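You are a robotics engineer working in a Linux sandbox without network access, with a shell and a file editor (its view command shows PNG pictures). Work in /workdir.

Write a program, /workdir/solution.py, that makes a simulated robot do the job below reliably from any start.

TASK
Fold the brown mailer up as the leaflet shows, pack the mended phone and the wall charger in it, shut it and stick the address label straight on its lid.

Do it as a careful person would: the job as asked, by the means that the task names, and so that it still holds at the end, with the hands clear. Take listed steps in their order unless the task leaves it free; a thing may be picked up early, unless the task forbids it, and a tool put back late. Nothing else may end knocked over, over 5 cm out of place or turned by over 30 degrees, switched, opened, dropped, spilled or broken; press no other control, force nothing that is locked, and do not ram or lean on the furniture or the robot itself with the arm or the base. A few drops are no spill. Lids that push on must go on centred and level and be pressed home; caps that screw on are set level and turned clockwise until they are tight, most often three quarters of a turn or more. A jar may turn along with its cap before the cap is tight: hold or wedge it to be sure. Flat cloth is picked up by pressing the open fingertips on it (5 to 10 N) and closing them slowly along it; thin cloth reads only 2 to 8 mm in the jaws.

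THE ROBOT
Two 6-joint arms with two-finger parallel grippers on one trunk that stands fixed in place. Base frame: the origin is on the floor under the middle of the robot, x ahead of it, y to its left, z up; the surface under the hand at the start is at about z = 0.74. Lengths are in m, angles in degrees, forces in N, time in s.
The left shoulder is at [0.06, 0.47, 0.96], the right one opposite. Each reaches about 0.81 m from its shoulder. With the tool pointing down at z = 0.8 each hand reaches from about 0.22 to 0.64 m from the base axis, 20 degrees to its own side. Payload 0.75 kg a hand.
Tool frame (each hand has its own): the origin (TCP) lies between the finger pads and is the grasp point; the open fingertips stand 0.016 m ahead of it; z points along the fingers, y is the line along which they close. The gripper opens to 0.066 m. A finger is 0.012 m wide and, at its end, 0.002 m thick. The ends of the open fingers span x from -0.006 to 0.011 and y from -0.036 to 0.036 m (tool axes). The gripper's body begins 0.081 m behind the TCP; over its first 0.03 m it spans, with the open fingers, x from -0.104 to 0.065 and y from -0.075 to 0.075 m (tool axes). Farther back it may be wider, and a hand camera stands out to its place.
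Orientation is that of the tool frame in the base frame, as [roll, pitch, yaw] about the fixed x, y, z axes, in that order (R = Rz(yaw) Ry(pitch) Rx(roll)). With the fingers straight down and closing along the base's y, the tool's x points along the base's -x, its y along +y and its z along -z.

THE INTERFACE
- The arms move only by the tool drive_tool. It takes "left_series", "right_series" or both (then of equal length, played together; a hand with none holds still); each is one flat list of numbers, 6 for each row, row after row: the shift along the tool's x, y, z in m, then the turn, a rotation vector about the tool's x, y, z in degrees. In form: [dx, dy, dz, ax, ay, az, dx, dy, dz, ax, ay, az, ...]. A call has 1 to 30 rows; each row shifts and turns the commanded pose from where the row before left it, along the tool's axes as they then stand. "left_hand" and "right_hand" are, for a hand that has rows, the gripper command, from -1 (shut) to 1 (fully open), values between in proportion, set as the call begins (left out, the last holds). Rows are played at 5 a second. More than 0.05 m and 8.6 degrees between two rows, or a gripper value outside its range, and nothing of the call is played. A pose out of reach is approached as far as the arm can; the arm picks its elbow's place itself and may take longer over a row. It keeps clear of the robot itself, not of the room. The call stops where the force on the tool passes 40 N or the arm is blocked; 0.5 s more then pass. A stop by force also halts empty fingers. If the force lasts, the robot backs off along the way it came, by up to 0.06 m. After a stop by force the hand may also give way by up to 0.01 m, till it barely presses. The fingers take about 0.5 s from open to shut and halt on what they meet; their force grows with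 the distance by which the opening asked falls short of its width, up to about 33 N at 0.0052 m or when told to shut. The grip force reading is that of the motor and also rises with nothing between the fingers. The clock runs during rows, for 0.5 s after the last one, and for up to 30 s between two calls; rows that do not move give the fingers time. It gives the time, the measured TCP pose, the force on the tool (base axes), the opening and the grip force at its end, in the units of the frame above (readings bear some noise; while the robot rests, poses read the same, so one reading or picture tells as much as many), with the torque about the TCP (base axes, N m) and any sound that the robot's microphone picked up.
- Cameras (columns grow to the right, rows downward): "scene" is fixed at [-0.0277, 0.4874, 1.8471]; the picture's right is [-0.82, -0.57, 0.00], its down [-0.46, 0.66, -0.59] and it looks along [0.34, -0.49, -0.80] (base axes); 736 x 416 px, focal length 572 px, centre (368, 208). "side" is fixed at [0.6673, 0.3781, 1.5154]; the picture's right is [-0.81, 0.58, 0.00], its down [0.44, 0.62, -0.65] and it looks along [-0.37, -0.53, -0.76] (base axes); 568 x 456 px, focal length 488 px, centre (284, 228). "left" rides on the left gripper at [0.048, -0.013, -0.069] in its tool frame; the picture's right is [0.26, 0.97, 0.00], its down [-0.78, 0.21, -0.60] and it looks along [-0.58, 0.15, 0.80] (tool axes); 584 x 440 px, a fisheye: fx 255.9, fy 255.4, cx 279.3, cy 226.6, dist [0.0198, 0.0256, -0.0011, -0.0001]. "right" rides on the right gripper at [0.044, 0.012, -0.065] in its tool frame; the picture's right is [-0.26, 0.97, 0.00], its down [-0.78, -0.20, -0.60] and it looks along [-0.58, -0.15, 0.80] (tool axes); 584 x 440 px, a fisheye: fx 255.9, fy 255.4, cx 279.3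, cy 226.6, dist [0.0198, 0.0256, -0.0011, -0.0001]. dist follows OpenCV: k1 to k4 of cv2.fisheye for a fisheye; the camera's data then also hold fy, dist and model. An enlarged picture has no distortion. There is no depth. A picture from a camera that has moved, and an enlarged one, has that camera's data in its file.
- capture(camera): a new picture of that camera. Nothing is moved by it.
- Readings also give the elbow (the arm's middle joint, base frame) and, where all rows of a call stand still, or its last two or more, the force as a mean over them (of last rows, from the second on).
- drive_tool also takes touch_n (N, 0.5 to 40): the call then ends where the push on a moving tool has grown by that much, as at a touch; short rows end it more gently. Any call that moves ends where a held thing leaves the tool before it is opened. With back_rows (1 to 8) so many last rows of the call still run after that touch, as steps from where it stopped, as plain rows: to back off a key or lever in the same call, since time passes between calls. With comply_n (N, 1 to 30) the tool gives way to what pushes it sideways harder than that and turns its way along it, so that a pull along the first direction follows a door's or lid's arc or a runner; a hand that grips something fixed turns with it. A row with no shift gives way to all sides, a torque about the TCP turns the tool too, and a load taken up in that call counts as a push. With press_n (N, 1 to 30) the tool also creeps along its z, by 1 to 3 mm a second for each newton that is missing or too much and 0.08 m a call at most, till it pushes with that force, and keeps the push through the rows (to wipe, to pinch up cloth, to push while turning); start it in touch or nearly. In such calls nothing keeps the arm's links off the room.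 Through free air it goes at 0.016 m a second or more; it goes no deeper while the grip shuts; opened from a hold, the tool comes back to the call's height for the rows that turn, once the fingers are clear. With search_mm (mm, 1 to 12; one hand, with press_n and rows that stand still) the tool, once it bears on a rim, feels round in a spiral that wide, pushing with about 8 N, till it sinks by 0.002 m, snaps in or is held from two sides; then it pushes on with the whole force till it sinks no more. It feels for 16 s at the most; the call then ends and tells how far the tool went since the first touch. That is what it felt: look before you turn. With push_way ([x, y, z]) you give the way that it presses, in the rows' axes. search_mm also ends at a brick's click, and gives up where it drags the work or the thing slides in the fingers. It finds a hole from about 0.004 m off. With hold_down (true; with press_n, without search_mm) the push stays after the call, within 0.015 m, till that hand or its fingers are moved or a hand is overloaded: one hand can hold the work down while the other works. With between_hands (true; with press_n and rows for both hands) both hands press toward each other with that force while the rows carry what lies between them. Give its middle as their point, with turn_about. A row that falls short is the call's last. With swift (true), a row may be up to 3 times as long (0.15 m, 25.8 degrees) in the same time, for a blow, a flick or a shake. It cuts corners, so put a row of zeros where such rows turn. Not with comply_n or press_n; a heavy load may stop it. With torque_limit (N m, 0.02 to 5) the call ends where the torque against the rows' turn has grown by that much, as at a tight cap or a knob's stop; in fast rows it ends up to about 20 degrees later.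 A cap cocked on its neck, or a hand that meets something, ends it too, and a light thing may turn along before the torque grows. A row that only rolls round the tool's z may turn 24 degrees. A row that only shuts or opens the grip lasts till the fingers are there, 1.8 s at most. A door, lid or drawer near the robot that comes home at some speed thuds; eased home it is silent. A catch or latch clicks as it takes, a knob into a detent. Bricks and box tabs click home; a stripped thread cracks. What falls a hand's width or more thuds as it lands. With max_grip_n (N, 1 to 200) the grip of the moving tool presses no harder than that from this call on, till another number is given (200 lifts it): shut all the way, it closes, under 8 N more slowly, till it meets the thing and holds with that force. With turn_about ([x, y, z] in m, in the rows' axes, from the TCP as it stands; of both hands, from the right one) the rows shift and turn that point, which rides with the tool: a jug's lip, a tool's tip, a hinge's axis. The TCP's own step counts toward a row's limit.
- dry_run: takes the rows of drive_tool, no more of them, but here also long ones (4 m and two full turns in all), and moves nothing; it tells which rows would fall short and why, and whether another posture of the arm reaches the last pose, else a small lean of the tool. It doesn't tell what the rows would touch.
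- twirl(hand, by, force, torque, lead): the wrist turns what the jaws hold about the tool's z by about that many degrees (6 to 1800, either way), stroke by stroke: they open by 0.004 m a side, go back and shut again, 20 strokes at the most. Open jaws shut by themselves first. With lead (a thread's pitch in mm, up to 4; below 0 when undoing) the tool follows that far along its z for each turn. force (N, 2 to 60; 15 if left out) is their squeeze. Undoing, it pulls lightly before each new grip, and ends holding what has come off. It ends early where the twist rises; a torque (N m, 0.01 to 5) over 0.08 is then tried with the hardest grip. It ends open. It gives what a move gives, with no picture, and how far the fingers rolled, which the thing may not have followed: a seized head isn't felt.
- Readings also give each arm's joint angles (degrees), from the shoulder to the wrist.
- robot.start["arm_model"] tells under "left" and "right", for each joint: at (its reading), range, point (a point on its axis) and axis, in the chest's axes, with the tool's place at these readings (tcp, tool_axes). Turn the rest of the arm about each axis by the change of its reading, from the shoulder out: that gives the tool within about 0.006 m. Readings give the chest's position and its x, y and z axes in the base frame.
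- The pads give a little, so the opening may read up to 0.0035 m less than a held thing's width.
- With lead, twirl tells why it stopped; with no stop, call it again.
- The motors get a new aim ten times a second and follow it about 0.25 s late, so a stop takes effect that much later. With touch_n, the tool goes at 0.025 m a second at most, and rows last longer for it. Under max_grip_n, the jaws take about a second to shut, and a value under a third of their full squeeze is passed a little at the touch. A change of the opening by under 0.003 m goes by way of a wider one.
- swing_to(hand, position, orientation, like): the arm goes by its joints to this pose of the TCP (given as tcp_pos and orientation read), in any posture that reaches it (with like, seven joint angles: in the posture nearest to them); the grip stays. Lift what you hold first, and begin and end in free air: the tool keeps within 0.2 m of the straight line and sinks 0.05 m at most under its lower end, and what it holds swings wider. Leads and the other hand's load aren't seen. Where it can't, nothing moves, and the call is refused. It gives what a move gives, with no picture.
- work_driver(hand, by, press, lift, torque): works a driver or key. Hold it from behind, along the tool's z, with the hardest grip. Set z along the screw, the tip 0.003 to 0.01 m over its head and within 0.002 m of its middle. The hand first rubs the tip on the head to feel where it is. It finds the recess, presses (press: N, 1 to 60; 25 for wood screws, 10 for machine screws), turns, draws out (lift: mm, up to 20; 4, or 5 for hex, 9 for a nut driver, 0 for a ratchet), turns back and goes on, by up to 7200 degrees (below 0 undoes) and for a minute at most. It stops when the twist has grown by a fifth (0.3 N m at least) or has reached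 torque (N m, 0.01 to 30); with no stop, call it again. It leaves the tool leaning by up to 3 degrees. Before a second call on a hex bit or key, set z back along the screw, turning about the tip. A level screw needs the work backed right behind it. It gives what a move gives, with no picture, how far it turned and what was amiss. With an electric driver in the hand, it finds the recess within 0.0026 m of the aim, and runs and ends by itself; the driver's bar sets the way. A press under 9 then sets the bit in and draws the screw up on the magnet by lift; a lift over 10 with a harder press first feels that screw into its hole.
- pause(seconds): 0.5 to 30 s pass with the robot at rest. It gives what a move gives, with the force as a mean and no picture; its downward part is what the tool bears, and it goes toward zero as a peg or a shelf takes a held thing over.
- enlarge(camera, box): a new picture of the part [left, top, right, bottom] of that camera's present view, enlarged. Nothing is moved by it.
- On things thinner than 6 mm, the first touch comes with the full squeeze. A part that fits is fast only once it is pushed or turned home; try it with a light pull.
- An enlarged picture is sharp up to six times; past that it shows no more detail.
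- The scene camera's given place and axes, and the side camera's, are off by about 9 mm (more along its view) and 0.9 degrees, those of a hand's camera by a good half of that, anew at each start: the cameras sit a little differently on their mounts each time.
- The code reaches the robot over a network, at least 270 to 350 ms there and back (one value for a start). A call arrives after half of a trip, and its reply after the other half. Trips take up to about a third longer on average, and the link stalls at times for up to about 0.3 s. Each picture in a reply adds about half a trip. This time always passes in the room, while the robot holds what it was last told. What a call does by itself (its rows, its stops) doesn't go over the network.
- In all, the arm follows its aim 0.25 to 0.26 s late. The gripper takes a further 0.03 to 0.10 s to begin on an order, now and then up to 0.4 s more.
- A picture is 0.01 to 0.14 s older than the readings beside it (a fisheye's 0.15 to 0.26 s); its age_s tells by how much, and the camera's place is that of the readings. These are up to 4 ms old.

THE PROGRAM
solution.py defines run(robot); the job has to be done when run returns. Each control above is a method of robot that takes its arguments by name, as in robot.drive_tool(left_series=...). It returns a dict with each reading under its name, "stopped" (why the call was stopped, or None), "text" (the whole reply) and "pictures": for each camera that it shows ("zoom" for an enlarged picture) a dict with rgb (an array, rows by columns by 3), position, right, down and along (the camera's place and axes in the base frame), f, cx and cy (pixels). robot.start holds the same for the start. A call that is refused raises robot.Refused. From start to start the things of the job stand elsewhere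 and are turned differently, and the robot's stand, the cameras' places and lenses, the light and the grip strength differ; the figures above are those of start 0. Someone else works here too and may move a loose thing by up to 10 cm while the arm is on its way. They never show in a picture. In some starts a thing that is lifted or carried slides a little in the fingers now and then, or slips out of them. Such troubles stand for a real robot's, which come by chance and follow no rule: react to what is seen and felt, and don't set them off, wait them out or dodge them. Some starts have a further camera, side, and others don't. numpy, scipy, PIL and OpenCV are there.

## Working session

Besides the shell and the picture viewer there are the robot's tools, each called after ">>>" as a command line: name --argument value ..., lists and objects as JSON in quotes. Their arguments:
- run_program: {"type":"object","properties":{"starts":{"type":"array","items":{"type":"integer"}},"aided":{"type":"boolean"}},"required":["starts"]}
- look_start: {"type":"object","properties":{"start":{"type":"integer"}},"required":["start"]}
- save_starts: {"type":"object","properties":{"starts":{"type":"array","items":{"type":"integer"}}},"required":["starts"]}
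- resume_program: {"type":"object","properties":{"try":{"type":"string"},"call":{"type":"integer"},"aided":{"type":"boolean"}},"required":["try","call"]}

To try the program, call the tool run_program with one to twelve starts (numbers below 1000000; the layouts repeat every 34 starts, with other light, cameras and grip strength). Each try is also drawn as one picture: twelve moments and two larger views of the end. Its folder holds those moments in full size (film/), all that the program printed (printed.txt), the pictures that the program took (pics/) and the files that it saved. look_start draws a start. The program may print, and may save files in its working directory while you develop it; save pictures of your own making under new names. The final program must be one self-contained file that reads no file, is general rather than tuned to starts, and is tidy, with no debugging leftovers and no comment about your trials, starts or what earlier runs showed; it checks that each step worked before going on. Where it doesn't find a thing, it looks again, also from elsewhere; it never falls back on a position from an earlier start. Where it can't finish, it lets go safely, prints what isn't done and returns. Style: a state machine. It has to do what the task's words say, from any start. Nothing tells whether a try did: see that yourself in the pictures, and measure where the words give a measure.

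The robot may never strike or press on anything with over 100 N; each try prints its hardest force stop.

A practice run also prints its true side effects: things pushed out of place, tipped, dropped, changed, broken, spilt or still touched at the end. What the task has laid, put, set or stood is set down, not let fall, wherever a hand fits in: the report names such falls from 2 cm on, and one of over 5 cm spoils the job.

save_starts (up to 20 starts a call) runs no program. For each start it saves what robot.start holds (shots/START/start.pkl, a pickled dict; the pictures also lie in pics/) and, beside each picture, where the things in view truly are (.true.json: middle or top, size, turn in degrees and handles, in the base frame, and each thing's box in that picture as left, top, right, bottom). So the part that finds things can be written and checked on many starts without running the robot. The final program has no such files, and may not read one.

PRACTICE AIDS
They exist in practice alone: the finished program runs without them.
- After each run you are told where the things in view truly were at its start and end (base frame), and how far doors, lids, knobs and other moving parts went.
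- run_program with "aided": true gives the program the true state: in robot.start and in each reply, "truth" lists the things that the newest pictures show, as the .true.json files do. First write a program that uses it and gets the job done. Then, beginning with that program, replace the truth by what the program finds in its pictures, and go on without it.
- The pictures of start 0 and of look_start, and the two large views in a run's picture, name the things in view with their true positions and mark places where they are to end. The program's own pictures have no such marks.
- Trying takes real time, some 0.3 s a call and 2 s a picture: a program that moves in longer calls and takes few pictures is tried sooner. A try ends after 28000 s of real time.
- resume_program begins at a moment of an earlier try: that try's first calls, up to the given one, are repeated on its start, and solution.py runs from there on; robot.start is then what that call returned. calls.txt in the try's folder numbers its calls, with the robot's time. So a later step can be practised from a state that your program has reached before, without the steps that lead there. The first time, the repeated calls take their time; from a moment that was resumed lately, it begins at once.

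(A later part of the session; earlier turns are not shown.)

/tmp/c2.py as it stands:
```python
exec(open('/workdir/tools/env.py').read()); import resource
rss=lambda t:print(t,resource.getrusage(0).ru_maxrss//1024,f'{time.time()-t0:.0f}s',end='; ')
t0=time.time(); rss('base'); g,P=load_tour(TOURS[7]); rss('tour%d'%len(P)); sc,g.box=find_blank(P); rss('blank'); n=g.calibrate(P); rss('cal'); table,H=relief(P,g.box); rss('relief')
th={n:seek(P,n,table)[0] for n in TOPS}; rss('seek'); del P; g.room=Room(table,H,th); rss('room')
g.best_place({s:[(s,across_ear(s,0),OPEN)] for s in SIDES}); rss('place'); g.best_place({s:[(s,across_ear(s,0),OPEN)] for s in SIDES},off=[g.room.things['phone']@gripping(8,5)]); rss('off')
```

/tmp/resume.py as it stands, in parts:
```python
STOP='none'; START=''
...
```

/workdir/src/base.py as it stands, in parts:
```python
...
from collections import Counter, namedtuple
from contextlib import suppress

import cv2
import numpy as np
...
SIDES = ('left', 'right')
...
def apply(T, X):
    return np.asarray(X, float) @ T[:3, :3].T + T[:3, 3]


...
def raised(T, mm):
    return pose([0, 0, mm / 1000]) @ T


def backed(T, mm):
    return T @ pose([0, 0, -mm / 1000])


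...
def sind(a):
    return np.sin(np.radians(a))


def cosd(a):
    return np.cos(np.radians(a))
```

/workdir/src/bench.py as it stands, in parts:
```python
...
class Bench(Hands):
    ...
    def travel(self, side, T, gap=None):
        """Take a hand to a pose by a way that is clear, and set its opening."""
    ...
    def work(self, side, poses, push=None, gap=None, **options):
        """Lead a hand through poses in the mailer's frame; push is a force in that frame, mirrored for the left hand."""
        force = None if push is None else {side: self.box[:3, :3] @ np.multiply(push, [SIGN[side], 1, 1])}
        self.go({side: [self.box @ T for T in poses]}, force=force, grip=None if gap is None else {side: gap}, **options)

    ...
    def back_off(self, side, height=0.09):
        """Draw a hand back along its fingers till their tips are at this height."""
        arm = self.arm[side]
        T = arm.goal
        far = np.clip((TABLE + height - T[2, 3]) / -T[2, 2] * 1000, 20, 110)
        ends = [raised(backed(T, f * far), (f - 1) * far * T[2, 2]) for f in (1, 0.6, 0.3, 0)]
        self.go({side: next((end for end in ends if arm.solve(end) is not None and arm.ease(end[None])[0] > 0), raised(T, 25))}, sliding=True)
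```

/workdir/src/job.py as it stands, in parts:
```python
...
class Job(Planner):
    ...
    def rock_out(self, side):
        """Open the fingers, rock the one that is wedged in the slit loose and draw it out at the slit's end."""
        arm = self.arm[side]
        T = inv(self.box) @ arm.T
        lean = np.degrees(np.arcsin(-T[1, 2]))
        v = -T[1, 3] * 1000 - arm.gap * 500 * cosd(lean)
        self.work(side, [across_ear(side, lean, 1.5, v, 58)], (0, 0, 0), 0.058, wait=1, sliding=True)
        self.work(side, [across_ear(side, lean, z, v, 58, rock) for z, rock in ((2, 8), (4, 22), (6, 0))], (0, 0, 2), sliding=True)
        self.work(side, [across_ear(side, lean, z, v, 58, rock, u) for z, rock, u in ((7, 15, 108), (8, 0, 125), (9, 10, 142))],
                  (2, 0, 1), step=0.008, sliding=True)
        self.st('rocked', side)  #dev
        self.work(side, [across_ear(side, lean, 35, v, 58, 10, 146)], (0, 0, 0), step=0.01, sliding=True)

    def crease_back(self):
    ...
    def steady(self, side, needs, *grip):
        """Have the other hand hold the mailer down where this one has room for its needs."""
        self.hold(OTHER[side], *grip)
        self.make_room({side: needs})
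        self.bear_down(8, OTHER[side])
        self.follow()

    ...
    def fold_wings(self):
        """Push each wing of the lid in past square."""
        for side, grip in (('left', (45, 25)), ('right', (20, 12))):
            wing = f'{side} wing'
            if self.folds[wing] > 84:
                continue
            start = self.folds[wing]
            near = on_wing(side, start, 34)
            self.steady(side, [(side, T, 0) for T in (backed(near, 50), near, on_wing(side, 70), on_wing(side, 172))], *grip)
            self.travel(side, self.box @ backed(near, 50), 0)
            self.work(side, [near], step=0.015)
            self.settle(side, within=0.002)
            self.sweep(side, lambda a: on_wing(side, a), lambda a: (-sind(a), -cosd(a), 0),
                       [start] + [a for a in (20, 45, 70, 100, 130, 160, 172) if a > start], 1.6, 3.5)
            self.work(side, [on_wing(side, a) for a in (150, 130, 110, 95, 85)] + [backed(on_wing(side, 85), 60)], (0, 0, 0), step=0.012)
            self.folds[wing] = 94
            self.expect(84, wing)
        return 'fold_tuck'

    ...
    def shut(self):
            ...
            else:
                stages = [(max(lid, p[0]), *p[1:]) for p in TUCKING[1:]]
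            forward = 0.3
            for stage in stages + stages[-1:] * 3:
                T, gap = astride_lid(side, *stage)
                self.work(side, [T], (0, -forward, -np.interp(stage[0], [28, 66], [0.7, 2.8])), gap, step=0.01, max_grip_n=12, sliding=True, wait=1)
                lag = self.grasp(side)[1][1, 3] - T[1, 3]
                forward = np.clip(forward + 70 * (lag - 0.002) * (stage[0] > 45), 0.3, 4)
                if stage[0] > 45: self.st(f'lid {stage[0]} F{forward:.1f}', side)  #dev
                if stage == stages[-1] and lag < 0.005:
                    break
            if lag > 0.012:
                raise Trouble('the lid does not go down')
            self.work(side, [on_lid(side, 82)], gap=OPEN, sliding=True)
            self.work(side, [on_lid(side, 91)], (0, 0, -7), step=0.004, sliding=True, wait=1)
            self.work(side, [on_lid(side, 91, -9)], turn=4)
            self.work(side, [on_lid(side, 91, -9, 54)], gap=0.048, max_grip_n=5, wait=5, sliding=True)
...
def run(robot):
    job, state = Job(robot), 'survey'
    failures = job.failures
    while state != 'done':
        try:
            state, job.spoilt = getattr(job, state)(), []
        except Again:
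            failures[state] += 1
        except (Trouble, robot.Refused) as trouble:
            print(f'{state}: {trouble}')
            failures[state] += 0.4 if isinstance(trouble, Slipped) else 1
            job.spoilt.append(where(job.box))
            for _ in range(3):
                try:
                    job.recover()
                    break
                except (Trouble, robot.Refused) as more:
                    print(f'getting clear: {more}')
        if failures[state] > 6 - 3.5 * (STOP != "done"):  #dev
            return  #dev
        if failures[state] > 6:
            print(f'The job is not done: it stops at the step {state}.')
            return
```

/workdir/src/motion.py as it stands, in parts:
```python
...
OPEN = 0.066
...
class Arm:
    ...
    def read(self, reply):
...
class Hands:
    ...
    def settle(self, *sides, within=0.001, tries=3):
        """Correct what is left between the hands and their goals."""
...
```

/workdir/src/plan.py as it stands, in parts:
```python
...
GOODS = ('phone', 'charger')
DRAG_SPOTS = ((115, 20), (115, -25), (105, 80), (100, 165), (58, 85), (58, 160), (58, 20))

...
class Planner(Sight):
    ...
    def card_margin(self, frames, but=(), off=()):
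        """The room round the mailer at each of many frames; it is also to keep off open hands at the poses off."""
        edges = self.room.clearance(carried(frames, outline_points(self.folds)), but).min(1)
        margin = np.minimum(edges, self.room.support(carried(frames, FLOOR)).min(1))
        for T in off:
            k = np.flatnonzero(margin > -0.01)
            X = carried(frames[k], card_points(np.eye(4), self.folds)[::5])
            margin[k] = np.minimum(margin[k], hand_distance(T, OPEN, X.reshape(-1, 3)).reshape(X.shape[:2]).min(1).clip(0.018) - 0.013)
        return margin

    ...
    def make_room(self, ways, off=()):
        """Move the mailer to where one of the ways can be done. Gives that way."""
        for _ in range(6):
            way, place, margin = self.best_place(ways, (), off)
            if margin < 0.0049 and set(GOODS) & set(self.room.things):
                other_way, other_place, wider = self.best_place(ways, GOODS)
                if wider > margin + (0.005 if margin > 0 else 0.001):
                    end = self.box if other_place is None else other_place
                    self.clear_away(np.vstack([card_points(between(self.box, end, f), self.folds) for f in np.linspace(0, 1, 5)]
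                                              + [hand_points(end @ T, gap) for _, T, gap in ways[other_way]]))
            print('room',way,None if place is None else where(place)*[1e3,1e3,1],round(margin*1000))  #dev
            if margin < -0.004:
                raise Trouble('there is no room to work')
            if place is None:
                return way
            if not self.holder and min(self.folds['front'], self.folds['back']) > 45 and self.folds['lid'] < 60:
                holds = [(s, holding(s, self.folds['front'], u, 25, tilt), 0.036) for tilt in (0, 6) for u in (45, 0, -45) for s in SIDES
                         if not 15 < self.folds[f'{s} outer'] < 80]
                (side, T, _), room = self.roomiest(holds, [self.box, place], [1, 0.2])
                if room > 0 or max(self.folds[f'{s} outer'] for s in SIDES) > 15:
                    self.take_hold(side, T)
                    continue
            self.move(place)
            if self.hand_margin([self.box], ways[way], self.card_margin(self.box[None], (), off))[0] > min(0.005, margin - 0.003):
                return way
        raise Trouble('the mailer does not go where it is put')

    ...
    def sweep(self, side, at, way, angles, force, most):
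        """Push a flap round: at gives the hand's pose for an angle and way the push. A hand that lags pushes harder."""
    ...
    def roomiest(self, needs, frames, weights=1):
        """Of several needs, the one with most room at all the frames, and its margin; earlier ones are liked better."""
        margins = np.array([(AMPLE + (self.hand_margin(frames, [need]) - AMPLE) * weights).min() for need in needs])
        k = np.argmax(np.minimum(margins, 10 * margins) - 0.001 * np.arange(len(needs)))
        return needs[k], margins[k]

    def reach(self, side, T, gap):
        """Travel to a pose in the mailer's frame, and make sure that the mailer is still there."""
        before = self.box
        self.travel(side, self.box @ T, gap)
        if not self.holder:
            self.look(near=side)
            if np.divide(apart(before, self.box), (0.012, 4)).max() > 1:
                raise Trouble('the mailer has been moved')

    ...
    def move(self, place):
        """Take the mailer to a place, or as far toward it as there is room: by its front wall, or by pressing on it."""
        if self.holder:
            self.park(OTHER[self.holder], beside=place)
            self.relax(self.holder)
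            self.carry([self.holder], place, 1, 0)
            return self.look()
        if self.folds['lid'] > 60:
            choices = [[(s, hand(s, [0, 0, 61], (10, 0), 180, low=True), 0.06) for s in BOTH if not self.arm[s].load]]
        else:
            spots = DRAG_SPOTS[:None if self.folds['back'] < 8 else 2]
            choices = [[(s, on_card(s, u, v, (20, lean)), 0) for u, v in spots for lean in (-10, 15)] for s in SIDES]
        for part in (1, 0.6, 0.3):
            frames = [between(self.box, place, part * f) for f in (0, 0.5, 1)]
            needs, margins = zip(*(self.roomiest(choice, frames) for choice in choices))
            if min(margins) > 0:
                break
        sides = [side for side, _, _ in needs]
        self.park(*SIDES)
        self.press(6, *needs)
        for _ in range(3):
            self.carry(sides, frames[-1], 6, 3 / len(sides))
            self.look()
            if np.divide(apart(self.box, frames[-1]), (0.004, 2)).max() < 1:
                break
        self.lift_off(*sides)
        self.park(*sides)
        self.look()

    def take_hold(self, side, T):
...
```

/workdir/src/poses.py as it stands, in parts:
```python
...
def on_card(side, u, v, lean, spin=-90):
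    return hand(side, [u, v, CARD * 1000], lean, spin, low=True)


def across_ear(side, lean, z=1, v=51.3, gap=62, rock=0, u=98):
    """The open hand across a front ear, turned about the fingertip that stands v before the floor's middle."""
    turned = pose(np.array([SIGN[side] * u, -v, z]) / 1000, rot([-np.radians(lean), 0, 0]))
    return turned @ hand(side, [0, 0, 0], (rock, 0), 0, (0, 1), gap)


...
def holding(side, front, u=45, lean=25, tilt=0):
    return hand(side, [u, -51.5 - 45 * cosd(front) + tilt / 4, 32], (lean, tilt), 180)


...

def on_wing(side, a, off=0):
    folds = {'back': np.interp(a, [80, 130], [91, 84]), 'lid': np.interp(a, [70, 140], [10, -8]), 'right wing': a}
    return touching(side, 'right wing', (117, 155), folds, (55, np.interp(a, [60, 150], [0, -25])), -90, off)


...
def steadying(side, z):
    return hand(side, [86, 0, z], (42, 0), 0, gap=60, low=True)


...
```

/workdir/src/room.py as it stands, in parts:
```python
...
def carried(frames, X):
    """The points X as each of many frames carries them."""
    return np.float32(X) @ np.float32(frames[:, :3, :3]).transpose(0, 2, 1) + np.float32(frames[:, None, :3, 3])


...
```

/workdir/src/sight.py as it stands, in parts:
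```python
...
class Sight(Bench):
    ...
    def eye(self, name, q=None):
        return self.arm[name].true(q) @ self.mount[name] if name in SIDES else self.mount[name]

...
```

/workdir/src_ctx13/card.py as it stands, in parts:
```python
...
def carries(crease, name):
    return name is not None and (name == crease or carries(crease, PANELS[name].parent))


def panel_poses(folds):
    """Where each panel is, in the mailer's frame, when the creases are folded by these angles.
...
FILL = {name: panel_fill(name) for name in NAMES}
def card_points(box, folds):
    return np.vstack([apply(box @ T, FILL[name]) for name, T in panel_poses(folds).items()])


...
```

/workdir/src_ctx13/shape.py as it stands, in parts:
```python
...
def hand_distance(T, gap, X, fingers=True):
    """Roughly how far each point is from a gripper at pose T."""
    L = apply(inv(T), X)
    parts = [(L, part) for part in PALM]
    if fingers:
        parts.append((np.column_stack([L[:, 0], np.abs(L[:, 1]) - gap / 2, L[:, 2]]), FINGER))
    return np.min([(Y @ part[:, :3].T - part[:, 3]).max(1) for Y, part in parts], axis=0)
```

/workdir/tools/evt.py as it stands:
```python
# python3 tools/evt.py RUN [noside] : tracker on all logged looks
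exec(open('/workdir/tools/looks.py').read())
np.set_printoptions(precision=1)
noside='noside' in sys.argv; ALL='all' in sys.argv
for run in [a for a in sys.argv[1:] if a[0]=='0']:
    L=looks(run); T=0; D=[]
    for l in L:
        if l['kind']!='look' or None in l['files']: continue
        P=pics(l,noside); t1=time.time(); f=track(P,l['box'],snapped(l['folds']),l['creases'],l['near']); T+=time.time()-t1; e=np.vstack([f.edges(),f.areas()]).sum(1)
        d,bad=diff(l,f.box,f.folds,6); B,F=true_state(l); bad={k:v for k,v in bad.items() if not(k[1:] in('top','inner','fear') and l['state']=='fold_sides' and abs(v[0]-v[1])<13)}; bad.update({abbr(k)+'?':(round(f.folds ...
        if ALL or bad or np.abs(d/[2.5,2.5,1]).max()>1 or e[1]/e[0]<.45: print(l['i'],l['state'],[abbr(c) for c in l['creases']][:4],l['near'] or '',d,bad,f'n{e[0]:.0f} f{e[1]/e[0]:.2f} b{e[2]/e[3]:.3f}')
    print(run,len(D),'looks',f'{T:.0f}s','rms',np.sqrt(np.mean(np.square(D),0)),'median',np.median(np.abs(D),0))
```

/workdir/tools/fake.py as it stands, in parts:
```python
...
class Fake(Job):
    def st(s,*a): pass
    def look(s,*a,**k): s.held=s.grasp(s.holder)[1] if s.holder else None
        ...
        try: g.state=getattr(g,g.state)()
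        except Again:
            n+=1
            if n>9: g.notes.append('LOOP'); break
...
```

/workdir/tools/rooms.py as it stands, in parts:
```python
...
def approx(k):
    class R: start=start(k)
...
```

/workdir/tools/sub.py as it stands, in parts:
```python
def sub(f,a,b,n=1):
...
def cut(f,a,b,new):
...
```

```bash
cd /workdir; cat src/track.py src/sight.py
```

```text
# ---------------------------------------------------------------- following the mailer

RANGES = {'front': (0, 112), 'back': (0, 100), 'lid': (-70, 96), 'tuck': (-10, 120), 'outer': (0, 96), 'ear': (-45, 120), 'wing': (-10, 120)}
SIDE_SHAPES = ((0, 0, 0), (52, 38, 70), (90, 90, 90))   # flat, sprung open and locked: outer wall, top and inner wall
CHAIN = ('outer', 'top', 'inner')
ROLLED = (*CHAIN, 'front ear', 'back ear')
ANGLES = slice(3, 3 + len(NAMES))


def locked(folds):
    """The creases that rolled sides keep as they are."""
    rolled = [s for s in SIDES if min(folds[f'{s} outer'], folds[f'{s} inner']) > 80]
    return [f'{s} {part}' for s in rolled for part in ROLLED] + ['front', 'back'] * bool(rolled)


class Fit:
    """A guess at the mailer's place and folds and at the cameras' poses, held against pictures.

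    x: the place (m, m, degrees), the angles and a correction for each camera; doubt: how far x may be from its start."""

    def __init__(self, pictures, box, folds, near):
        cameras = [np.repeat([0.0006, 0.002], 3) * (1 if near is None else 0.5 if p.name == near else 2) for p in pictures]
        angles = [0.7 if folds[name] == 0 or name in locked(folds) and name not in WALLS else 6 for name in NAMES]
        self.pictures, self.doubt = pictures, np.r_[0.01, 0.01, 4, angles, np.ravel(cameras)]
        self.scales = [p.f[0] / 1000 / max(0.13, apart(p.T, box)[0]) for p in pictures]
        self.x = self.start = np.r_[where(box), [folds[name] for name in NAMES], np.zeros(6 * len(pictures))]

    def but(self, changes):
        other = copy.copy(self)
        other.x, other.start, other.doubt = self.x.copy(), self.start.copy(), self.doubt.copy()
        for name, value in changes.items():
            k = slice(3) if name == 'place' else 3 + NAMES.index(name)
            other.x[k] = other.start[k] = value
            other.doubt[k] = self.doubt[k] if name == 'place' else 8 if value else 0.7
        return other

    @property
    def box(self):
        return on_table(*self.x[:3])

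    @property
    def folds(self):
        return dict(zip(NAMES, self.x[ANGLES].tolist()))

    def views(self):
        """Each picture with its camera where this guess has it, and its pixels per millimetre at the mailer."""
        for p, d, scale in zip(self.pictures, self.x[ANGLES.stop:].reshape(-1, 6), self.scales):
            view = copy.copy(p)
            view.T = p.T @ nudge(d)
            yield view, scale

    def refined(self, *reaches):
        """The guess moved till its edges lie on those of the pictures, sought within these millimetres."""
        fit = copy.copy(self)
        for reach in reaches:
            J, error, scale, weight = fit.misfit(reach)
            step = np.zeros(len(fit.x))
            for k in range(5):
                w = weight * (1 + ((error + J @ step) / np.maximum(1, scale / (1.5 + k))) ** 2) ** -2 / np.maximum(2, scale / 1.5) ** 2
                H = J.T @ (J * w[:, None]) + np.diag(fit.doubt ** -2.)
                step = -np.linalg.solve(H, J.T @ (w * error) + (fit.x - fit.start) / fit.doubt ** 2)
            fit.x = fit.x + step
        return fit

    def misfit(self, reach):
        """For each edge point found: how its error changes with x, that error, the pixels searched and its weight."""
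        box, folds, parts = self.box, self.folds, []
        frames = box @ np.array(list(panel_poses(folds).values()))
        hinges = np.array([(apply(T, p.pivot), T[:3, :3] @ p.axis) for T, p in zip(frames, PANELS.values())])
        hinges[0] = apply(box, HEEL), -box[:3, 0]
        for i, (view, scale) in enumerate(self.views()):
            pixels = int(np.clip(reach * scale, 3, 20))
            edges = match_edges(view, box, folds, pixels)
            X, normal, target, panel, strength = (values[edges.strength > 0] for values in edges)
            error, slope = edge_errors(view, X, normal, target)
            turns = np.radians(np.cross(X, slope) @ hinges[:, 1].T - slope @ np.cross(hinges[:, 1], hinges[:, 0]).T)
            J = np.zeros((len(X), len(self.x)))
            J[:, :2], J[:, 2] = slope[:, :2], np.radians(np.cross(X - box[:3, 3], slope)[:, 2])
            J[:, ANGLES] = turns * CARRIES[panel]
            slope = slope @ view.T[:3, :3]
            J[:, ANGLES.stop + 6 * i:][:, :6] = -np.hstack([slope, np.cross(apply(inv(view.T), X), slope)])
            parts.append((J, error, np.full(len(X), pixels), strength))
        return map(np.concatenate, zip(*parts))

    def edges(self, reach=1.5):
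        """For each panel, how many of its edge points are in view, and how many of them are found."""
        counts = np.zeros((2, len(NAMES)))
        for view, scale in self.views():
            edges = match_edges(view, self.box, self.folds, int(np.clip(reach * scale + 1, 3, 20)))
            counts += [np.bincount(edges.panel, weights, len(NAMES)) for weights in (None, np.minimum(1.5 * edges.strength, 1))]
        return counts

    def areas(self):
        """For each panel, how many square centimetres of it the pictures show as bare table, and how many as card."""
        outlines, areas = [apply(self.box @ T, OUTLINES[name]) for name, T in panel_poses(self.folds).items()], np.zeros((2, len(NAMES)))
        for view, scale in self.views():
            drawn, middles = np.zeros(view.small.shape, np.uint8), apply(inv(view.T), [X.mean(0) for X in outlines])
            for k in np.argsort(-np.linalg.norm(middles, axis=1)):
                if middles[k, 2] > 0:
                    cv2.fillPoly(drawn, [np.int32(view.pixels(outlines[k]).clip(-999, 2000) * 4)], int(k) + 1, shift=3)
            areas += [np.bincount(drawn[sign * view.small > 0.5], None, len(NAMES) + 1)[1:] / (5 * scale) ** 2 for sign in (-1, 1)]
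        return areas

    def cover(self):
        return self.areas().sum(1) @ [-2.5, 1.2]

    def score(self, reach=1.5):
        return self.edges(reach).sum(1) @ [-0.4, 1] + self.cover()

    def borne_out(self, crease='floor', few=10):
        """The share of edge points that are found on what a crease carries; it is low also where only few are in view."""
        shown, found = self.edges()[:, CARRIES[:, NAMES.index(crease)]].sum(1)
        return found / (shown + few)

    def others(self, crease):
        """Guesses with other angles of one crease."""
        guesses = [self.but({crease: a}) for a in np.arange(*RANGES[crease.split()[-1]], 6 if crease in ('back', 'lid') else 9)]
        if crease == 'back':
            return [g.but({'floor': 0}) for g in guesses] + [self.but({'back': a, 'floor': a}) for a in (16, 22, 28, 34, 40)]
        if crease.endswith('outer'):
            return guesses + [self.but({crease.replace('outer', part): a for part, a in zip(CHAIN, shape)}) for shape in SIDE_SHAPES]
        return guesses

    def scanned(self, crease, named):
        """The best guess over all angles of one crease. A crease that was not expected to change needs plainer proof."""
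        guesses, k = self.others(crease), 3 + NAMES.index(crease)
        scores = np.array([g.score(3) for g in guesses])
        peaks = np.flatnonzero(scores == ndimage.maximum_filter1d(scores, 3))
        rivals = [guesses[i].refined(6, 3, 2) for i in peaks[np.argsort(-scores[peaks])[:2]]]
        rivals = [g for g in rivals if named or g.borne_out(crease) > 0.55]
        return max([self] + rivals, key=lambda g: g.score() - (6 if named else 16) * min(1, abs(g.x[k] - self.x[k]) / 15))

    def mended(self, creases):
        """The guess with the named creases scanned, and those whose panels the pictures speak against."""
        fit = self
        for k, crease in enumerate(NAMES):
            if crease.split()[-1] in RANGES and (crease.endswith('outer') or crease not in locked(fit.folds)):
                shown, found, bare, covered = np.vstack([fit.edges(), fit.areas()])[:, CARRIES[:, k]].sum(1)
                if crease in creases or found + 3 < 0.7 * shown or bare > 0.1 * covered + 2:
                    fit = fit.scanned(crease, crease in creases)
        return fit

    def searched(self):
        """Guesses moved to where, within a wide range, this shape covers card and no table."""
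        round_about = lambda fit, step, n, turns: [fit.but({'place': fit.x[:3] + d}) for d in grid(*[step * np.arange(-n, n + 1)] * 2, turns)]
        for fit in sorted(round_about(self, 0.035, 3, (-20, 0, 20)), key=Fit.cover)[-3:]:
            for step, turn in ((0.014, 7), (0.007, 3), (0.005, 2)):
                fit = max(round_about(fit, step, 1, (-turn, 0, turn)), key=Fit.cover)
            yield fit


def track(pictures, box, folds, creases, near):
    """The fit of the mailer to the pictures; the named creases may have any angle, and the near hand's picture counts most."""
    starts = [Fit(pictures, box, folds, near)]
    if 10 < folds['back'] < 50:
        starts = [starts[0].but({'floor': a}) for a in (0, folds['back'])]
    best = lambda guesses: max(guesses, key=Fit.score)
    fit = best(start.refined(10, 7, 4, 3, 2) for start in starts)
    if fit.borne_out() < 0.6:
        fit = best([fit] + [guess.refined(10, 7, 4, 3, 2) for start in starts for guess in start.searched()])
    return fit.mended(creases).refined(2)

# ---------------------------------------------------------------- seeing

# Hand poses from which a hand's camera looks at the blank: tip (mm), lean, spin.
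VIEWS = (((260, 60, 190), (0, -15), -90), ((150, 10, 150), (45, 0), -90), ((110, 130, 160), (30, -30), -90),
         ((0, 70, 150), (40, -15), -140), ((70, 90, 150), (20, 5), 180), ((130, 60, 210), (5, -20), 185),
         ((120, 30, 150), (10, 10), -90), ((40, 30, 160), (20, -25), -20), ((110, 50, 150), (10, -5), 35),
         ((60, 40, 220), (25, -10), -60))
# How far off joints, arm base, hand camera and fixed camera may be.
ARM_DOUBT = np.r_[np.radians([1.5, 1, 1, 3, 2, 4]), [0.003] * 3, np.radians([0.4] * 3), [0.005] * 3, np.radians([0.5] * 3)]
CAMERA_DOUBT = np.r_[0.008, 0.008, 0.015, np.radians([0.9] * 3)]


class Sight(Bench):
    """Finds the true places of cameras, hands and things."""

    def __init__(self, robot):
        super().__init__(robot)
        self.cameras = robot.start['pictures']
        self.fixed = [name for name in self.cameras if name not in SIDES]
        self.nominal = {name: camera_pose(data) for name, data in self.cameras.items()}
        for side, arm in self.arm.items():
            self.nominal[side] = inv(arm.measured @ TIP) @ self.nominal[side]
        self.mount, self.trusted, self.chance = dict(self.nominal), [], np.random.default_rng(0)

    def eye(self, name, q=None):
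        return self.arm[name].true(q) @ self.mount[name] if name in SIDES else self.mount[name]

    def picture(self, name, data):
        q = self.arm[name].q if name in SIDES else None
        picture = Picture(data, self.eye(name, q), np.vstack([STAND_BALLS] + [arm.balls() for arm in self.arm.values()]))
        picture.name, picture.q = name, q
        return picture

    def capture(self, name):
        return self.picture(name, self.robot.capture(camera=name)['pictures'][name])

    def close_up(self, name, X):
        """A fixed camera's enlarged picture of these points."""
        whole = self.picture(name, self.cameras[name])
        px, size = whole.pixels(X), np.array(whole.clear.shape[::-1])
        half = size / 2 * np.clip(((np.ptp(px, axis=0) + 30) / size).max(), 0.25, 0.9)
        middle = np.clip((px.min(0) + px.max(0)) / 2, half, size - half)
        box = np.r_[middle - half, middle + half].astype(int).tolist()
        return self.picture(name, self.robot.enlarge(camera=name, box=box)['pictures']['zoom'])

    def share_in_view(self, name, X):
        picture = self.picture(name, self.cameras[name])
        return picture.read(picture.free, picture.pixels(X)).mean()

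    def tour(self):
        """Pictures of the blank and its surroundings from all cameras, with the hands high above the table."""
        frame = on_table(np.clip(self.box[0, 3], 0.29, 0.33), np.clip(self.box[1, 3], -0.12, 0.08), -90)
        card, pictures, best = card_points(self.box, {}), [], dict.fromkeys(self.fixed, -1)
        self.park(*SIDES)
        for side in SIDES:
            for T in [frame @ hand(side, *view) for view in VIEWS] + [self.parking(side)]:
                if self.arm[side].ease(T[None])[0] > 3:
                    self.travel(side, T, OPEN)
                    pictures.append(self.capture(side))
                for name in self.fixed:
                    share = self.share_in_view(name, card)
                    if share > best[name] + 0.2:
                        best[name] = share
                        pictures += [self.capture(name), self.close_up(name, card)]
        return pictures

    def adjust(self, x):
        """Take these corrections for the blank, the arms and the cameras."""
        self.box = on_table(*x[:3])
        for (side, arm), d in zip(self.arm.items(), x[3:39].reshape(2, 18) * ARM_DOUBT):
            shoulder = pose(arm.chain.points[1])
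            arm.offset, arm.base = d[:6], shoulder @ nudge(d[6:12]) @ inv(shoulder)
            self.mount[side] = self.nominal[side] @ nudge(d[12:])
        for name, d in zip(self.fixed, x[39:].reshape(-1, 6) * CAMERA_DOUBT):
            self.mount[name] = self.nominal[name] @ nudge(d)

    def calibrate(self, pictures):
        """Find the corrections under which all pictures show the blank in one place. Gives how many of a hand's do, at least."""
        x = np.r_[where(self.box), np.zeros(36 + 6 * len(self.fixed))]
        self.adjust(x)
        for p in pictures:
            turn_to_blank(p, self.box)
        for reaches in ((14, 10, 7, 5, 3, 3), (7, 5, 3, 3), (4, 3, 3)):
            fits = []
            for p in pictures:
                H, count = fit_to_blank(p, self.box, reaches)
                doubt = 4 * np.linalg.inv(H) + np.diag(np.repeat([0.0003, 0.001], 3) ** 2)
                if count > 40:
                    fits.append((p, inv(self.box) @ p.T, np.linalg.inv(np.linalg.cholesky(doubt))))

            def misfits(x):
                self.adjust(x)
                return np.array([W @ deviation(self.box @ T, self.eye(p.name, p.q)) for p, T, W in fits]).reshape(-1, 6)

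            def residuals(x):
                r = misfits(x)
                return np.r_[(r / (1 + np.sum(r * r, 1, keepdims=True) / 25) ** 0.4).ravel(), x[3:]]
            x = least_squares(residuals, x, x_scale=np.r_[0.003, 0.003, 0.5, np.ones(len(x) - 3)], max_nfev=25).x
            agree = np.linalg.norm(misfits(x), axis=1) < 8
            for p in pictures:
                p.T = self.eye(p.name, p.q)
        sound = Counter(fit[0].name for ok, fit in zip(agree, fits) if ok)
        self.trusted = [name for name in self.fixed if sound[name]]
        return min(sound[side] for side in SIDES)

    def pictures_of(self, X):
        """Pictures from the hands' cameras, and from the fixed ones that have the points in view."""
        return [self.capture(side) for side in SIDES] + [self.close_up(c, X) for c in self.trusted if self.share_in_view(c, X) > 0.25]

    def peek(self, place, shown):
        """One more picture, if a hand is free: from where its camera sees most of the points that shown gives for an eye."""
        frame, views = on_table(*place[:2], -90), []
        for side, arm in self.arm.items():
            if side == self.holder or arm.force.any() or arm.load or arm.T[2, 3] < TABLE + 0.02:
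                continue
            for T in (frame @ hand(side, *view) for view in VIEWS):
                if arm.ease(T[None])[0] > 3 and self.spare(T, arm.gap, self.obstacles(side), None) > 0.03:
                    blind = Picture(self.cameras[side], T @ self.mount[side], self.arm[OTHER[side]].balls())
                    X = shown(blind.T[:3, 3])
                    C = apply(inv(blind.T), X)
                    worth = blind.read(blind.free, blind.pixels(X)) @ (C[:, 2].clip(0) ** 2 / np.linalg.norm(C, axis=1) ** 3)
                    views.append((worth * self.chance.uniform(0.75, 1), side, T))
        if not views:
            return []
        _, side, T = max(views, key=lambda view: view[0])
        home = self.arm[side].goal
        self.travel(side, T)
        picture = self.capture(side)
        self.travel(side, home)
        return [picture]

    def look(self, *creases, near=None, closely=False):
        """Find the mailer's place and folds anew. The named creases may have any angle; closely: they have to be seen well."""
        pictures = self.pictures_of(card_points(self.box, self.folds))
        fit = track(pictures, self.box, self.folds, creases, near)
        for crease in ('floor',) + creases * closely:
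            def shown(eye):
                X, _, _, panels, _ = edges_in_view(self.folds, apply(inv(self.box), eye))
                return apply(self.box, X[CARRIES[panels, NAMES.index(crease)]])
            if fit.borne_out(crease) < 0.4:
                print('  peek', crease, round(fit.borne_out(crease), 2))  #dev
                pictures += self.peek(where(self.box), shown)
                fit = track(pictures, self.box, self.folds, creases, near)
        self.looked(pictures, fit, creases, near)  #dev
        if fit.borne_out() < 0.3:
            raise Trouble('the mailer is not seen plainly')
        self.box, self.folds = fit.box, {name: a * (abs(a) > 3.5) for name, a in fit.folds.items()}
        self.folds.update({name: 90 for name in locked(self.folds) if name not in WALLS})
        self.notice(pictures)

    def notice(self, pictures):
        """Where bare table shows in place of a loose thing, seek that round about."""
        for name, last in list(self.room.things.items()):
            if name in TOPS and any(p.at(p.table, top_points(name, last, 0.6)).mean() > 0.6 for p in pictures):
                T, plain = seek(pictures, name, self.room.around(name, 0.15))
                print('  notice', name, where(T) * [1e3, 1e3, 1], round(plain, 2))  #dev
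                if plain > PLAIN:
                    self.room.note(name, T)

    def search(self, name, pictures, allowed, places, found=(None, -1)):
        """Seek a thing in the pictures, and look at these places from above till it is plain."""
        for place in [None, *places]:
            if place is not None:
                pictures += self.peek(place, lambda eye: top_points('label', on_table(*place[:2], 0, -0.05), 2))
            found = plainest([found, seek(pictures, name, allowed)])
            self.found(name, pictures, *found)  #dev
            if found[1] > PLAIN:
                return found[0]
        raise Trouble(f'the {name} is not found')

    def find(self, name):
        """The pose of a loose thing on the table, seen anew."""
        last = self.room.things[name]
        pictures = self.pictures_of(top_points(name, last))
        T, plain = fit_face(pictures, name, top_of(name, last))
        self.found(name, pictures, T, plain)  #dev
        if plain < 1.5 * PLAIN:
            round_about = where(last) + [(0, 0, 0), (0, 0.07, 0), (0, -0.07, 0), (-0.07, 0, 0)]
            T = self.search(name, pictures, self.room.around(name, 0.2), round_about, (T, plain))
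        return self.room.note(name, T)
```

```bash
cd /workdir; export OMP_NUM_THREADS=1; sed -i "s/table&((H<LOW)|(name=='label'))/table if name=='label' else open_cells(table,H)/" /tmp/c1.py; cat tools/sub.py; (python3 /tmp/c1.py 0 > /tmp/c1a.txt 2>&1 & python3 /tmp/c1.py 1 > /tmp/c1b.txt 2>&1; wait); cat /tmp/c1a.txt /tmp/c1b.txt | cut -c1-260
```

```text
def sub(f,a,b,n=1):
    f='/workdir/src/'+f+'.py'; s=open(f).read(); assert s.count(a)>=1,(f,a[:60]); open(f,'w').write(s.replace(a,b) if n==0 else s.replace(a,b,n))
def cut(f,a,b,new):
    f='/workdir/src/'+f+'.py'; s=open(f).read(); i=s.index(a); j=s.index(b,i); open(f,'w').write(s[:i]+new+s[j:])
1 0.53 11 ['scene'] [ 0.2  0.1 -0.2  0.   0.  -0. ] [ 0.1  0.   0.1 -0.  -0.   0. ] phone c0.60 e(1,-0,1) h54 charger c0.60 e(-9,0,1) h34 label c0.69 e(-1,0,-1) h129 11 3 7
7 0.81 11 ['scene'] [ 0.3  0.1 -1.7  0.1  0.1  0.1] [ 0.1 -0.   0.1 -0.   0.   0. ] phone c0.62 e(3,1,-0) h329 charger c0.53 e(6,1,-0) h34 label c0.77 e(-3,-1,-0) h154 10 3 7
12 0.72 11 ['scene'] [-0.1 -0.  -0.3 -0.1  0.   0. ] [ 0.2  0.1  0.2 -0.1  0.   0. ] phone c0.67 e(1,-1,1) h34 charger c0.56 e(9,1,0) h34 label c0.54 e(-1,1,-0) h329 10 3 7
15 0.77 11 ['scene'] [-0.1  0.1 -0.1  0.   0.  -0. ] [-0.  -0.  -0.2 -0.1  0.1  0. ] phone c0.66 e(1,1,-1) h44 charger c0.54 e(9,1,2) h34 label c0.70 e(-2,-1,1) h129 10 3 6
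3 0.66 11 ['scene'] [-0.1 -0.1 -0.1 -0.   0.1 -0. ] [ 0.1  0.1 -0.  -0.  -0.  -0. ] phone c0.58 e(-0,0,1) h54 charger c0.55 e(11,1,0) h34 label c0.64 e(-3,-2,1) h94 11 3 7
9 0.69 11 ['scene'] [-0.1 -0.1 -0.3 -0.   0.  -0. ] [ 0.1 -0.  -0.1  0.   0.   0. ] phone c0.70 e(1,-2,0) h64 charger c0.60 e(-8,-2,-1) h34 label c0.70 e(-0,2,0) h329 10 3 7
13 0.70 11 ['scene'] [ 0.1  0.  -0.   0.  -0.   0. ] [ 0.   0.   0.1 -0.   0.   0. ] phone c0.66 e(0,-2,0) h44 charger c0.51 e(-7,-2,0) h34 label c0.69 e(-0,2,-0) h329 10 3 7
21 0.62 11 ['scene'] [-0.  -0.1 -0.  -0.   0.  -0. ] [-0.  -0.1  0.  -0.1  0.   0. ] phone c0.61 e(1,-1,0) h44 charger c0.47 e(-6,-2,1) h34 label c0.72 e(-1,0,0) h104 10 3 7
```

```bash
cd /workdir; ls runs | tail -9; for s in 1 3 30; do echo "#### $s"; grep -n "^==\|!!\|: \|peek\|notice\|BAD\|OFF\|room\|STOP" runs/084_start$s/out.txt | cut -c1-200 | tail -32; done
```

```text
083_start9
084_start1
084_start24
084_start25
084_start3
084_start30
084_start5
084_start7
084_start9
#### 1
1:== #0 t0 survey
6:== #56 t98 clear_table
7:== #56 t98 crease_front
9:room right [ 325. -120.  -70.] 16
21:== #142 t259 stand_front
22:room right [ 337.5 -120.   -55. ] 5
30:== #207 t370 stand_front
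31:== #207 t370 crease_back
32:room right [ 325. -100.  -85.] 16
34:room right None 16
36:room right None 16
40:== #280 t497 stand_front
41:room right [ 350. -100.  -85.] 16
46:== #336 t590 stand_front
47:== #336 t590 stand_back
48:room right [275. -40. -95.] 16
54:== #399 t701 fold_ears
56:room right [337.5 -40.  -90. ] 16
57:  #413 look50 b0.74 mv(-12,-2,2) OFF(4,1,-0.4)
58:  !! [('fold_ears', 2101), ('steady', 2086), ('hold', 1765)] box(-4,-2,0,t2) Lbear=-22 back=90 lid=1 Rwing=2 Rbear=-22 Router=3
59:fold_ears: the mailer has been moved
61:== #428 t769 fold_ears
63:room right [337.5 -40.  -90. ] 16
66:  !! [('fold_ears', 2101), ('steady', 2086), ('hold', 1765)] box(-2,1,-0,t1) 
67:fold_ears: the mailer has been moved
71:== #455 t830 fold_ears
73:room right [337.5 -40.  -90. ] 16
77:  !! [('fold_ears', 2101), ('steady', 2086), ('hold', 1765)] box(-2,0,-0) 
78:fold_ears: the mailer has been moved
81:== #482 t892 end {'Louter': 0, 'Ltop': 0, 'Lbear': -22, 'Linner': 0, 'Lfear': -13, 'back': 90, 'front': 83, 'Lwing': -1, 'lid': 1, 'Rwing': 2, 'Rbear': -22, 'tuck': -1, 'Router': 0, 'Rinner': 0, 'R
#### 3
32:room left None 16
34:room left None 16
37:  !! [('crease_back', 2017), ('expect', 1934)] back=20 Rbear=1 lid=3 Rwing=1 Router=1 front=89
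38:crease_back: the back stands at 20 degrees
40:== #237 t439 crease_back
41:room left [ 312.5   80.  -100. ] 16
44:room left None 11
46:room left [ 312.5   80.  -100. ] 16
50:== #315 t579 stand_front
51:room left [ 337.5   80.  -120. ] 16
57:== #377 t690 stand_front
58:== #377 t690 stand_back
59:room right [287.5  40.  -85. ] 5
66:== #449 t824 fold_ears
68:room right [337.5  40.  -90. ] 16
72:  !! [('fold_ears', 2101), ('steady', 2086), ('hold', 1765)] Lbear=-25 Lwing=5 back=93 Rbear=-21 lid=3
73:fold_ears: the mailer has been moved
75:== #474 t895 fold_ears
77:room right [ 387.5   60.  -100. ] 16
79:room right [ 387.5   40.  -100. ] 12
81:room right [ 375.   60. -100.] 15
84:  #529 look67 b0.87 mv(-18,11,7) front>81 lid>37 BAD{'Rwing': (0, 10)}
85:room left [350.  40. -95.] 6
86:  #537 look68 b0.82 mv(5,1,-6) front>88 BAD{'Rwing': (0, 12)}
87:room left [350.  40. -95.] 6
88:  #543 look69 b0.86 BAD{'Rwing': (0, 12)}
93:== #576 t1099 fold_ears
95:room right None 16
96:  #591 look75 b0.89 mv(-17,10,6) front>82 lid>39 BAD{'Rwing': (0, 11)}
97:room left [400. -20. -80.] 8
98:  #599 look76 b0.91 mv(3,-2,-4) back>83 lid>47 BAD{'Rwing': (0, 13)}
103:room left None 4
#### 30
66:fold_ears: the mailer has been moved
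68:== #393 t756 fold_ears
70:room right [337.5 -40.  -90. ] 16
74:room left None 8
82:room left [350. -40. -90.] 16
90:room left [350. -40. -85.] 16
92:room left None 16
94:  #510 look64 b0.65 mv(3,-6,0) front>81 lid>-21 OFF(-1,8,0.8) BAD{'front': (81, 90), 'back': (96, 89), 'lid': (-21, -13)}
95:room right [337.5 -80.  -90. ] 16
104:room right [350. -80. -90.] 16
111:room right None 16
113:== #564 t1081 fold_sides
114:room right None 16
117:  #576 look70 b0.89 BAD{'Rfear': (82, 89)}
130:room right None 16
132:room left [ 350. -120.  -90.] 16
135:  #645 look77 b0.75 BAD{'Lfear': (79, 89)}
147:== #676 t1289 fold_wings
148:room left None 11
157:  !! [('fold_wings', 2234), ('expect', 1934)] back=90
158:fold_wings: the left wing stands at 9 degrees
159:== #706 t1347 fold_wings
160:room right None 16
161:room left [387.5 -40.  -90. ] 16
170:  !! [('fold_wings', 2234), ('expect', 1934)] 
171:fold_wings: the left wing stands at 9 degrees
172:== #755 t1441 fold_wings
173:room right None 16
174:room left None 16
183:  !! [('fold_wings', 2234), ('expect', 1934)] 
184:fold_wings: the left wing stands at 10 degrees
185:== #797 t1520 end {'Lfear': 89, 'Louter': 90, 'Ltop': 90, 'front': 89, 'Linner': 89, 'Rbear': 89, 'Lbear': 89, 'Router': 90, 'Rtop': 90, 'back': 89, 'Rinner': 89, 'Rwing': 1, 'lid': -16, 'Lwing': 
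```

```bash
cd /workdir; export OMP_NUM_THREADS=1; cat > /tmp/e1.py <<'E'
exec(open('/workdir/tools/sub.py').read())
sub('plan',"""        for T in off:
            k = np.flatnonzero(margin > -0.01)
            X = carried(frames[k], card_points(np.eye(4), self.folds)[::5])
            margin[k] = np.minimum(margin[k], hand_distance(T, OPEN, X.reshape(-1, 3)).reshape(X.shape[:2]).min(1).clip(0.018) - 0.013)
""","""        for T in off:
            for k in np.array_split(np.flatnonzero(margin > -0.01), 16):
                X = carried(frames[k], card_points(np.eye(4), self.folds)[::5])
                margin[k] = np.minimum(margin[k], hand_distance(T, OPEN, X.reshape(-1, 3)).reshape(X.shape[:2]).min(1).clip(0.018) - 0.013)
""")
sub('plan',"DRAG_SPOTS = ((115, 20), (115, -25), (105, 80), (100, 165), (58, 85), (58, 160), (58, 20))",
"DRAG_SPOTS = ((115, 20), (115, -25), (105, 80), (100, 165), (58, 85), (58, 160), (58, 20), (135, -5), (170, 0))")
cut('plan',"            if not self.holder and min(self.folds['front']","            self.move(place)","""            if not self.holder and min(self.folds['front'], self.folds['back']) > 45 and self.folds['lid'] < 60:
                sprung = [s for s in SIDES if 15 < self.folds[f'{s} outer'] < 80]
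                holds = self.off_card([(s, holding(s, self.folds['front'], u, 25, tilt), 0.036)
                                       for tilt in (0, 6) for u in (45, 0, -45) for s in SIDES if s not in sprung], 'lid')
                if holds:
                    (side, T, _), room = self.roomiest(holds, [self.box, place], [1, 0.2])
                    if room > 0 or sprung:
                        self.take_hold(side, T)
                        continue
""")
sub('plan',"""    def reach(self, side, T, gap):""","""    def off_card(self, needs, crease='floor'):
        \"\"\"Those of the needs at which the hand keeps off what a crease carries above the table.\"\"\"
        poses = panel_poses({**self.folds, 'floor': 0})
        X = np.vstack([apply(T, FILL[name]) for name, T in poses.items() if carries(crease, name)])
        X = X[X[:, 2] > 0.012]
        return [(side, T, gap) for side, T, gap in needs
                if min(hand_distance(P, gap, X).min(initial=1) for P in (T, raised(T, 25), backed(T, 50))) > 0.006]

    def drags(self, side):
        \"\"\"The needs by which a hand can bear on the mailer to slide it: on the side's rim, or on card that lies flat.\"\"\"
        if self.folds[f'{side} outer'] > 80:
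            return [(side, steadying(side, 61.5), 0.06)]
        needs = [(side, on_card(side, u, v, (20, lean)), 0) for u, v in DRAG_SPOTS for lean in (-10, 15) if v < 50 or self.folds['back'] < 8]
        return self.off_card(needs) or needs[-2:]

    def reach(self, side, T, gap):""")
cut('plan',"            spots = DRAG_SPOTS[:None","        for part in (1, 0.6","            choices = [self.drags(s) for s in SIDES]\n")
sub('poses',"""def on_wing(side, a, off=0):
    folds = {'back': np.interp(a, [80, 130], [91, 84]), 'lid': np.interp(a, [70, 140], [10, -8]), 'right wing': a}""",
"""def on_wing(side, lid, a, off=0):
    \"\"\"Shut fingers behind a wing; the lid and the back wall give way to their push.\"\"\"
    folds = {'back': np.interp(a, [80, 130], [91, 84]), 'lid': lid + np.interp(a, [70, 140], [10, -8]), 'right wing': a}""")
cut('job',"            start = self.folds[wing]\n","            self.folds[wing] = 94","""            self.look('lid', wing)
            start, at = self.folds[wing], partial(on_wing, side, self.folds['lid'])
            near = at(start, 34)
            self.steady(side, [(side, T, 0) for T in (backed(near, 50), near, at(70), at(172))], *grip)
            self.travel(side, self.box @ backed(near, 50), 0)
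            self.work(side, [near], step=0.015)
            self.settle(side, within=0.002)
            self.sweep(side, at, lambda a: (-sind(a), -cosd(a), 0), [start] + [a for a in (20, 45, 70, 100, 130, 160, 172) if a > start], 1.6, 3.5)
            self.work(side, [at(a) for a in (150, 130, 110, 95, 85)] + [backed(at(85), 60)], (0, 0, 0), step=0.012)
""")
sub('base',"from contextlib import suppress\n","from contextlib import suppress\nfrom functools import partial\n")
sub('job',"""        self.work(side, [across_ear(side, lean, 35, v, 58, 10, 146)], (0, 0, 0), step=0.01, sliding=True)
""","""        self.work(side, [across_ear(side, lean, 16, v, 58, 10, 146)], (0, 0, 0), step=0.01, sliding=True)
        self.back_off(side, 0.04)
""")
sub('job',"        except Again:\n            failures[state] += 1","        except Again:\n            failures[state] += 0.5")
sub('job',"if failures[state] > 6 - 3.5 * (STOP != \"done\"):","if failures[state] > 6 - 2.5 * (STOP != \"done\"):")
sub('job',"""                if stage[0] > 45: self.st(f'lid {stage[0]} F{forward:.1f}', side)  #dev""","""                self.st(f'lid {stage[0]} F{forward:.1f}', side)  #dev""")
E
python3 /tmp/e1.py; sed -i 's/ends = \[raised(backed(T, f \* far)/ends = [raised(backed(T, f * far)/' src/bench.py; sh mk.sh eyes none; python3 /tmp/c2.py; grep -n -A22 "== .* crease_front" runs/084_start25/out.txt | cut -c1-170 | head -60; cat tools/fake.py | head -40
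```

```text
base 96 0s; tour30 196 3s; blank 205 5s; cal 207 13s; relief 210 14s; seek 226 22s; room 253 23s; place 253 24s; off 253 25s; 11:== #83 t178 crease_front
12-  #87 look7 b0.96 front>0/0.9
13-  #91 find8 phone [ 235.2 -208.6  -55.6] c0.67 err(1,-0,-8,0.2)
14-fetch phone [ 235.2 -208.6  -55.6] [36. 12.  0.] 16
15:== #98 t205 crease_front
16-  #102 look9 b0.96 front>0/0.9
17-  #106 find10 phone [ 271.9 -200.5  -48.7] c0.61 err(1,0,-8,0.3)
18-aside phone [   0.5   -0.3 -180. ] 0.08410130230355892 0.006492422342300415
19-  #111 find11 phone [ 273.4 -199.2  -49.3] c0.78 err(1,-2,-8,0.9)
20:== #125 t263 crease_front
21-  #129 look12 b0.96 front>0/0.9
22-room right [312.5  -0.  -70. ] 0
23-  #147 look15 b0.98 mv(-6,8,-2)
24-  #166 find18 charger [ 320.3 -280.5 -148.7] c0.37 err(9,1,-9,-1.6)
25-  #166 find19 charger [ 324.6 -277.7 -149.9] c0.37 err(14,2,-9,-0.4)
26-aside charger [   0.5   -0.2 -180. ] 0.004280319069932015 0.010410118848085403
27-room right [312.5  -0.  -70. ] 0
28- #209 landed r 99,-83,0 e(1,-0,0) g62.7/1 
29- #211 squeezed r 99,-82,-1 e(1,0,-0) g51.7/26 
30- #212 turned r 99,-82,3 e(1,-3,-3) g51.4/26 front=10
31- #213 turned r 100,-79,11 e(2,-2,-2) g51.1/25 front=26
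32- #214 turned r 100,-74,18 e(2,-2,-2) g51.0/25 Rfear=-3 front=42
33- #217 rocked r 154,-73,29 e(12,3,0) g58.2/0 Rfear=0 front=18
34-  !! [('crease_front', 1947), ('lever', 1975), ('work', 1355)] 
35-crease_front: the right hand cannot reach [ 0.3 -0.1  0.8]
36-  #225 look26 b0.98 front>18
37-== #231 t443 end {'Rtop': 1, 'Rinner': 1, 'Router': 0, 'Rfear': 0, 'Rbear': 0, 'front': 18, 'Lbear': 1, 'Lwing': 1, 'Ltop': 0, 'Linner': 0, 'Louter': 1, 'Lfear': 0, 'b
exec(open('/workdir/tools/env.py').read()); exec(open('/workdir/tools/rooms.py').read())
import traceback
V='-v' in sys.argv
_print=print
def print(*a):
    if V: _print('   ',*a)
    elif a[0] in('aside',): G.notes.append('aside '+a[1])
    elif a[0]=='route': G.notes.append(f'r{a[1]}/{a[2]}')
    elif a[0]=='room' and 'crease_front' in callers(): G.notes.append(f'{a[1]}{(where(G.box) if a[2] is None else a[2])[2]:.0f}/{a[3]}')
    elif a[0]=='room' and a[3]<4: G.notes.append(f'{G.state}:m{a[3]}')
def callers(): return [f.name for f in traceback.extract_stack()]
def fit_face(P,n,T): return T,.9
class Fake(Job):
    def st(s,*a): pass
    def look(s,*a,**k): s.held=s.grasp(s.holder)[1] if s.holder else None
    def find(s,n,**k): return s.room.things[n]
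    def label_in_hand(s,g): return np.eye(4),1
    def pictures_of(s,X): return []
    def found(s,*a): pass
    def lies_in_box(s,n,f): s.packed.append(n); s.room.things.pop(n); return True
    def let_go(s):
        if s.holder: s.folds['front']=50 if 'crease_back'==callers()[-3] else 82
        Job.let_go(s)
    def fetch(s,n): s.notes.append('fetch '+n); Job.fetch(s,n)
    def close(s,side,gap,most=200,wait=2):
        c=callers(); a=s.arm[side]; a.grip=gap; a.load=None
        if gap==0: gap=SIZES[s.cur][1] if 'pick' in c else .002
        if 'lever' in c and gap==.042: gap=.0517
        a.gap=gap; s.rows+=wait+3; return gap
    def pick(s,n,l): s.cur=n; Job.pick(s,n,l)
    def lead(s,aims,grip=None,force=None,free=False,wait=0,sliding=False,**o):
        n=max(map(len,aims.values())); s.rows+=n+wait+4; c=callers()
        for h,g in (grip or {}).items():
            if g!=s.arm[h].grip: s.arm[h].gap=g
            s.arm[h].grip=g
        for h,f in (force or {}).items(): s.arm[h].force=np.array(f,float)
        for i in range(n):
            for h,p in aims.items(): s.arm[h].q=s.arm[h].aim=p[i]
            for h in aims:
                a=s.arm[h]; b=s.arm[OTHER[h]]; P=hand_points(a.T,a.gap); C=hand_points(a.true(a.drive(a.q,a.force)+SAG*a.chain.weight(a.q)),a.gap)
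```

```bash
cd /workdir; export OMP_NUM_THREADS=1; (HM=.003 timeout 500 python3 tools/fake.py 12 0 > /tmp/f1.txt 2>&1 & timeout 500 python3 tools/evt.py 083_start0 noside > /tmp/f2.txt 2>&1; wait); tail -5 /tmp/f1.txt | cut -c1-300; tail -12 /tmp/f2.txt | cut -c1-200; free -m
```

```text
12 793s cpu40 ['right-85/16', 'r12/-2', 'r10/14'] {}
0 785s cpu39 ['right-90/16', 'aside phone', 'r14/-2', 'r10/14'] {}
21 stand_front ['front']  [-0.3 -0.5 -0.2] {'Lfear': (0, -7)} n871 f0.91 b0.003
41 fold_ears [] right [0.  0.5 0. ] {'back': (67, 78), 'Rwing': (0, -8)} n382 f0.87 b0.004
083_start0 96 looks 78s rms [0.6 0.6 0.2] median [0.4 0.3 0.1]
               total        used        free      shared  buff/cache   available
Mem:            3991         471        3237          13         563        3520
Swap:              0           0           0
```

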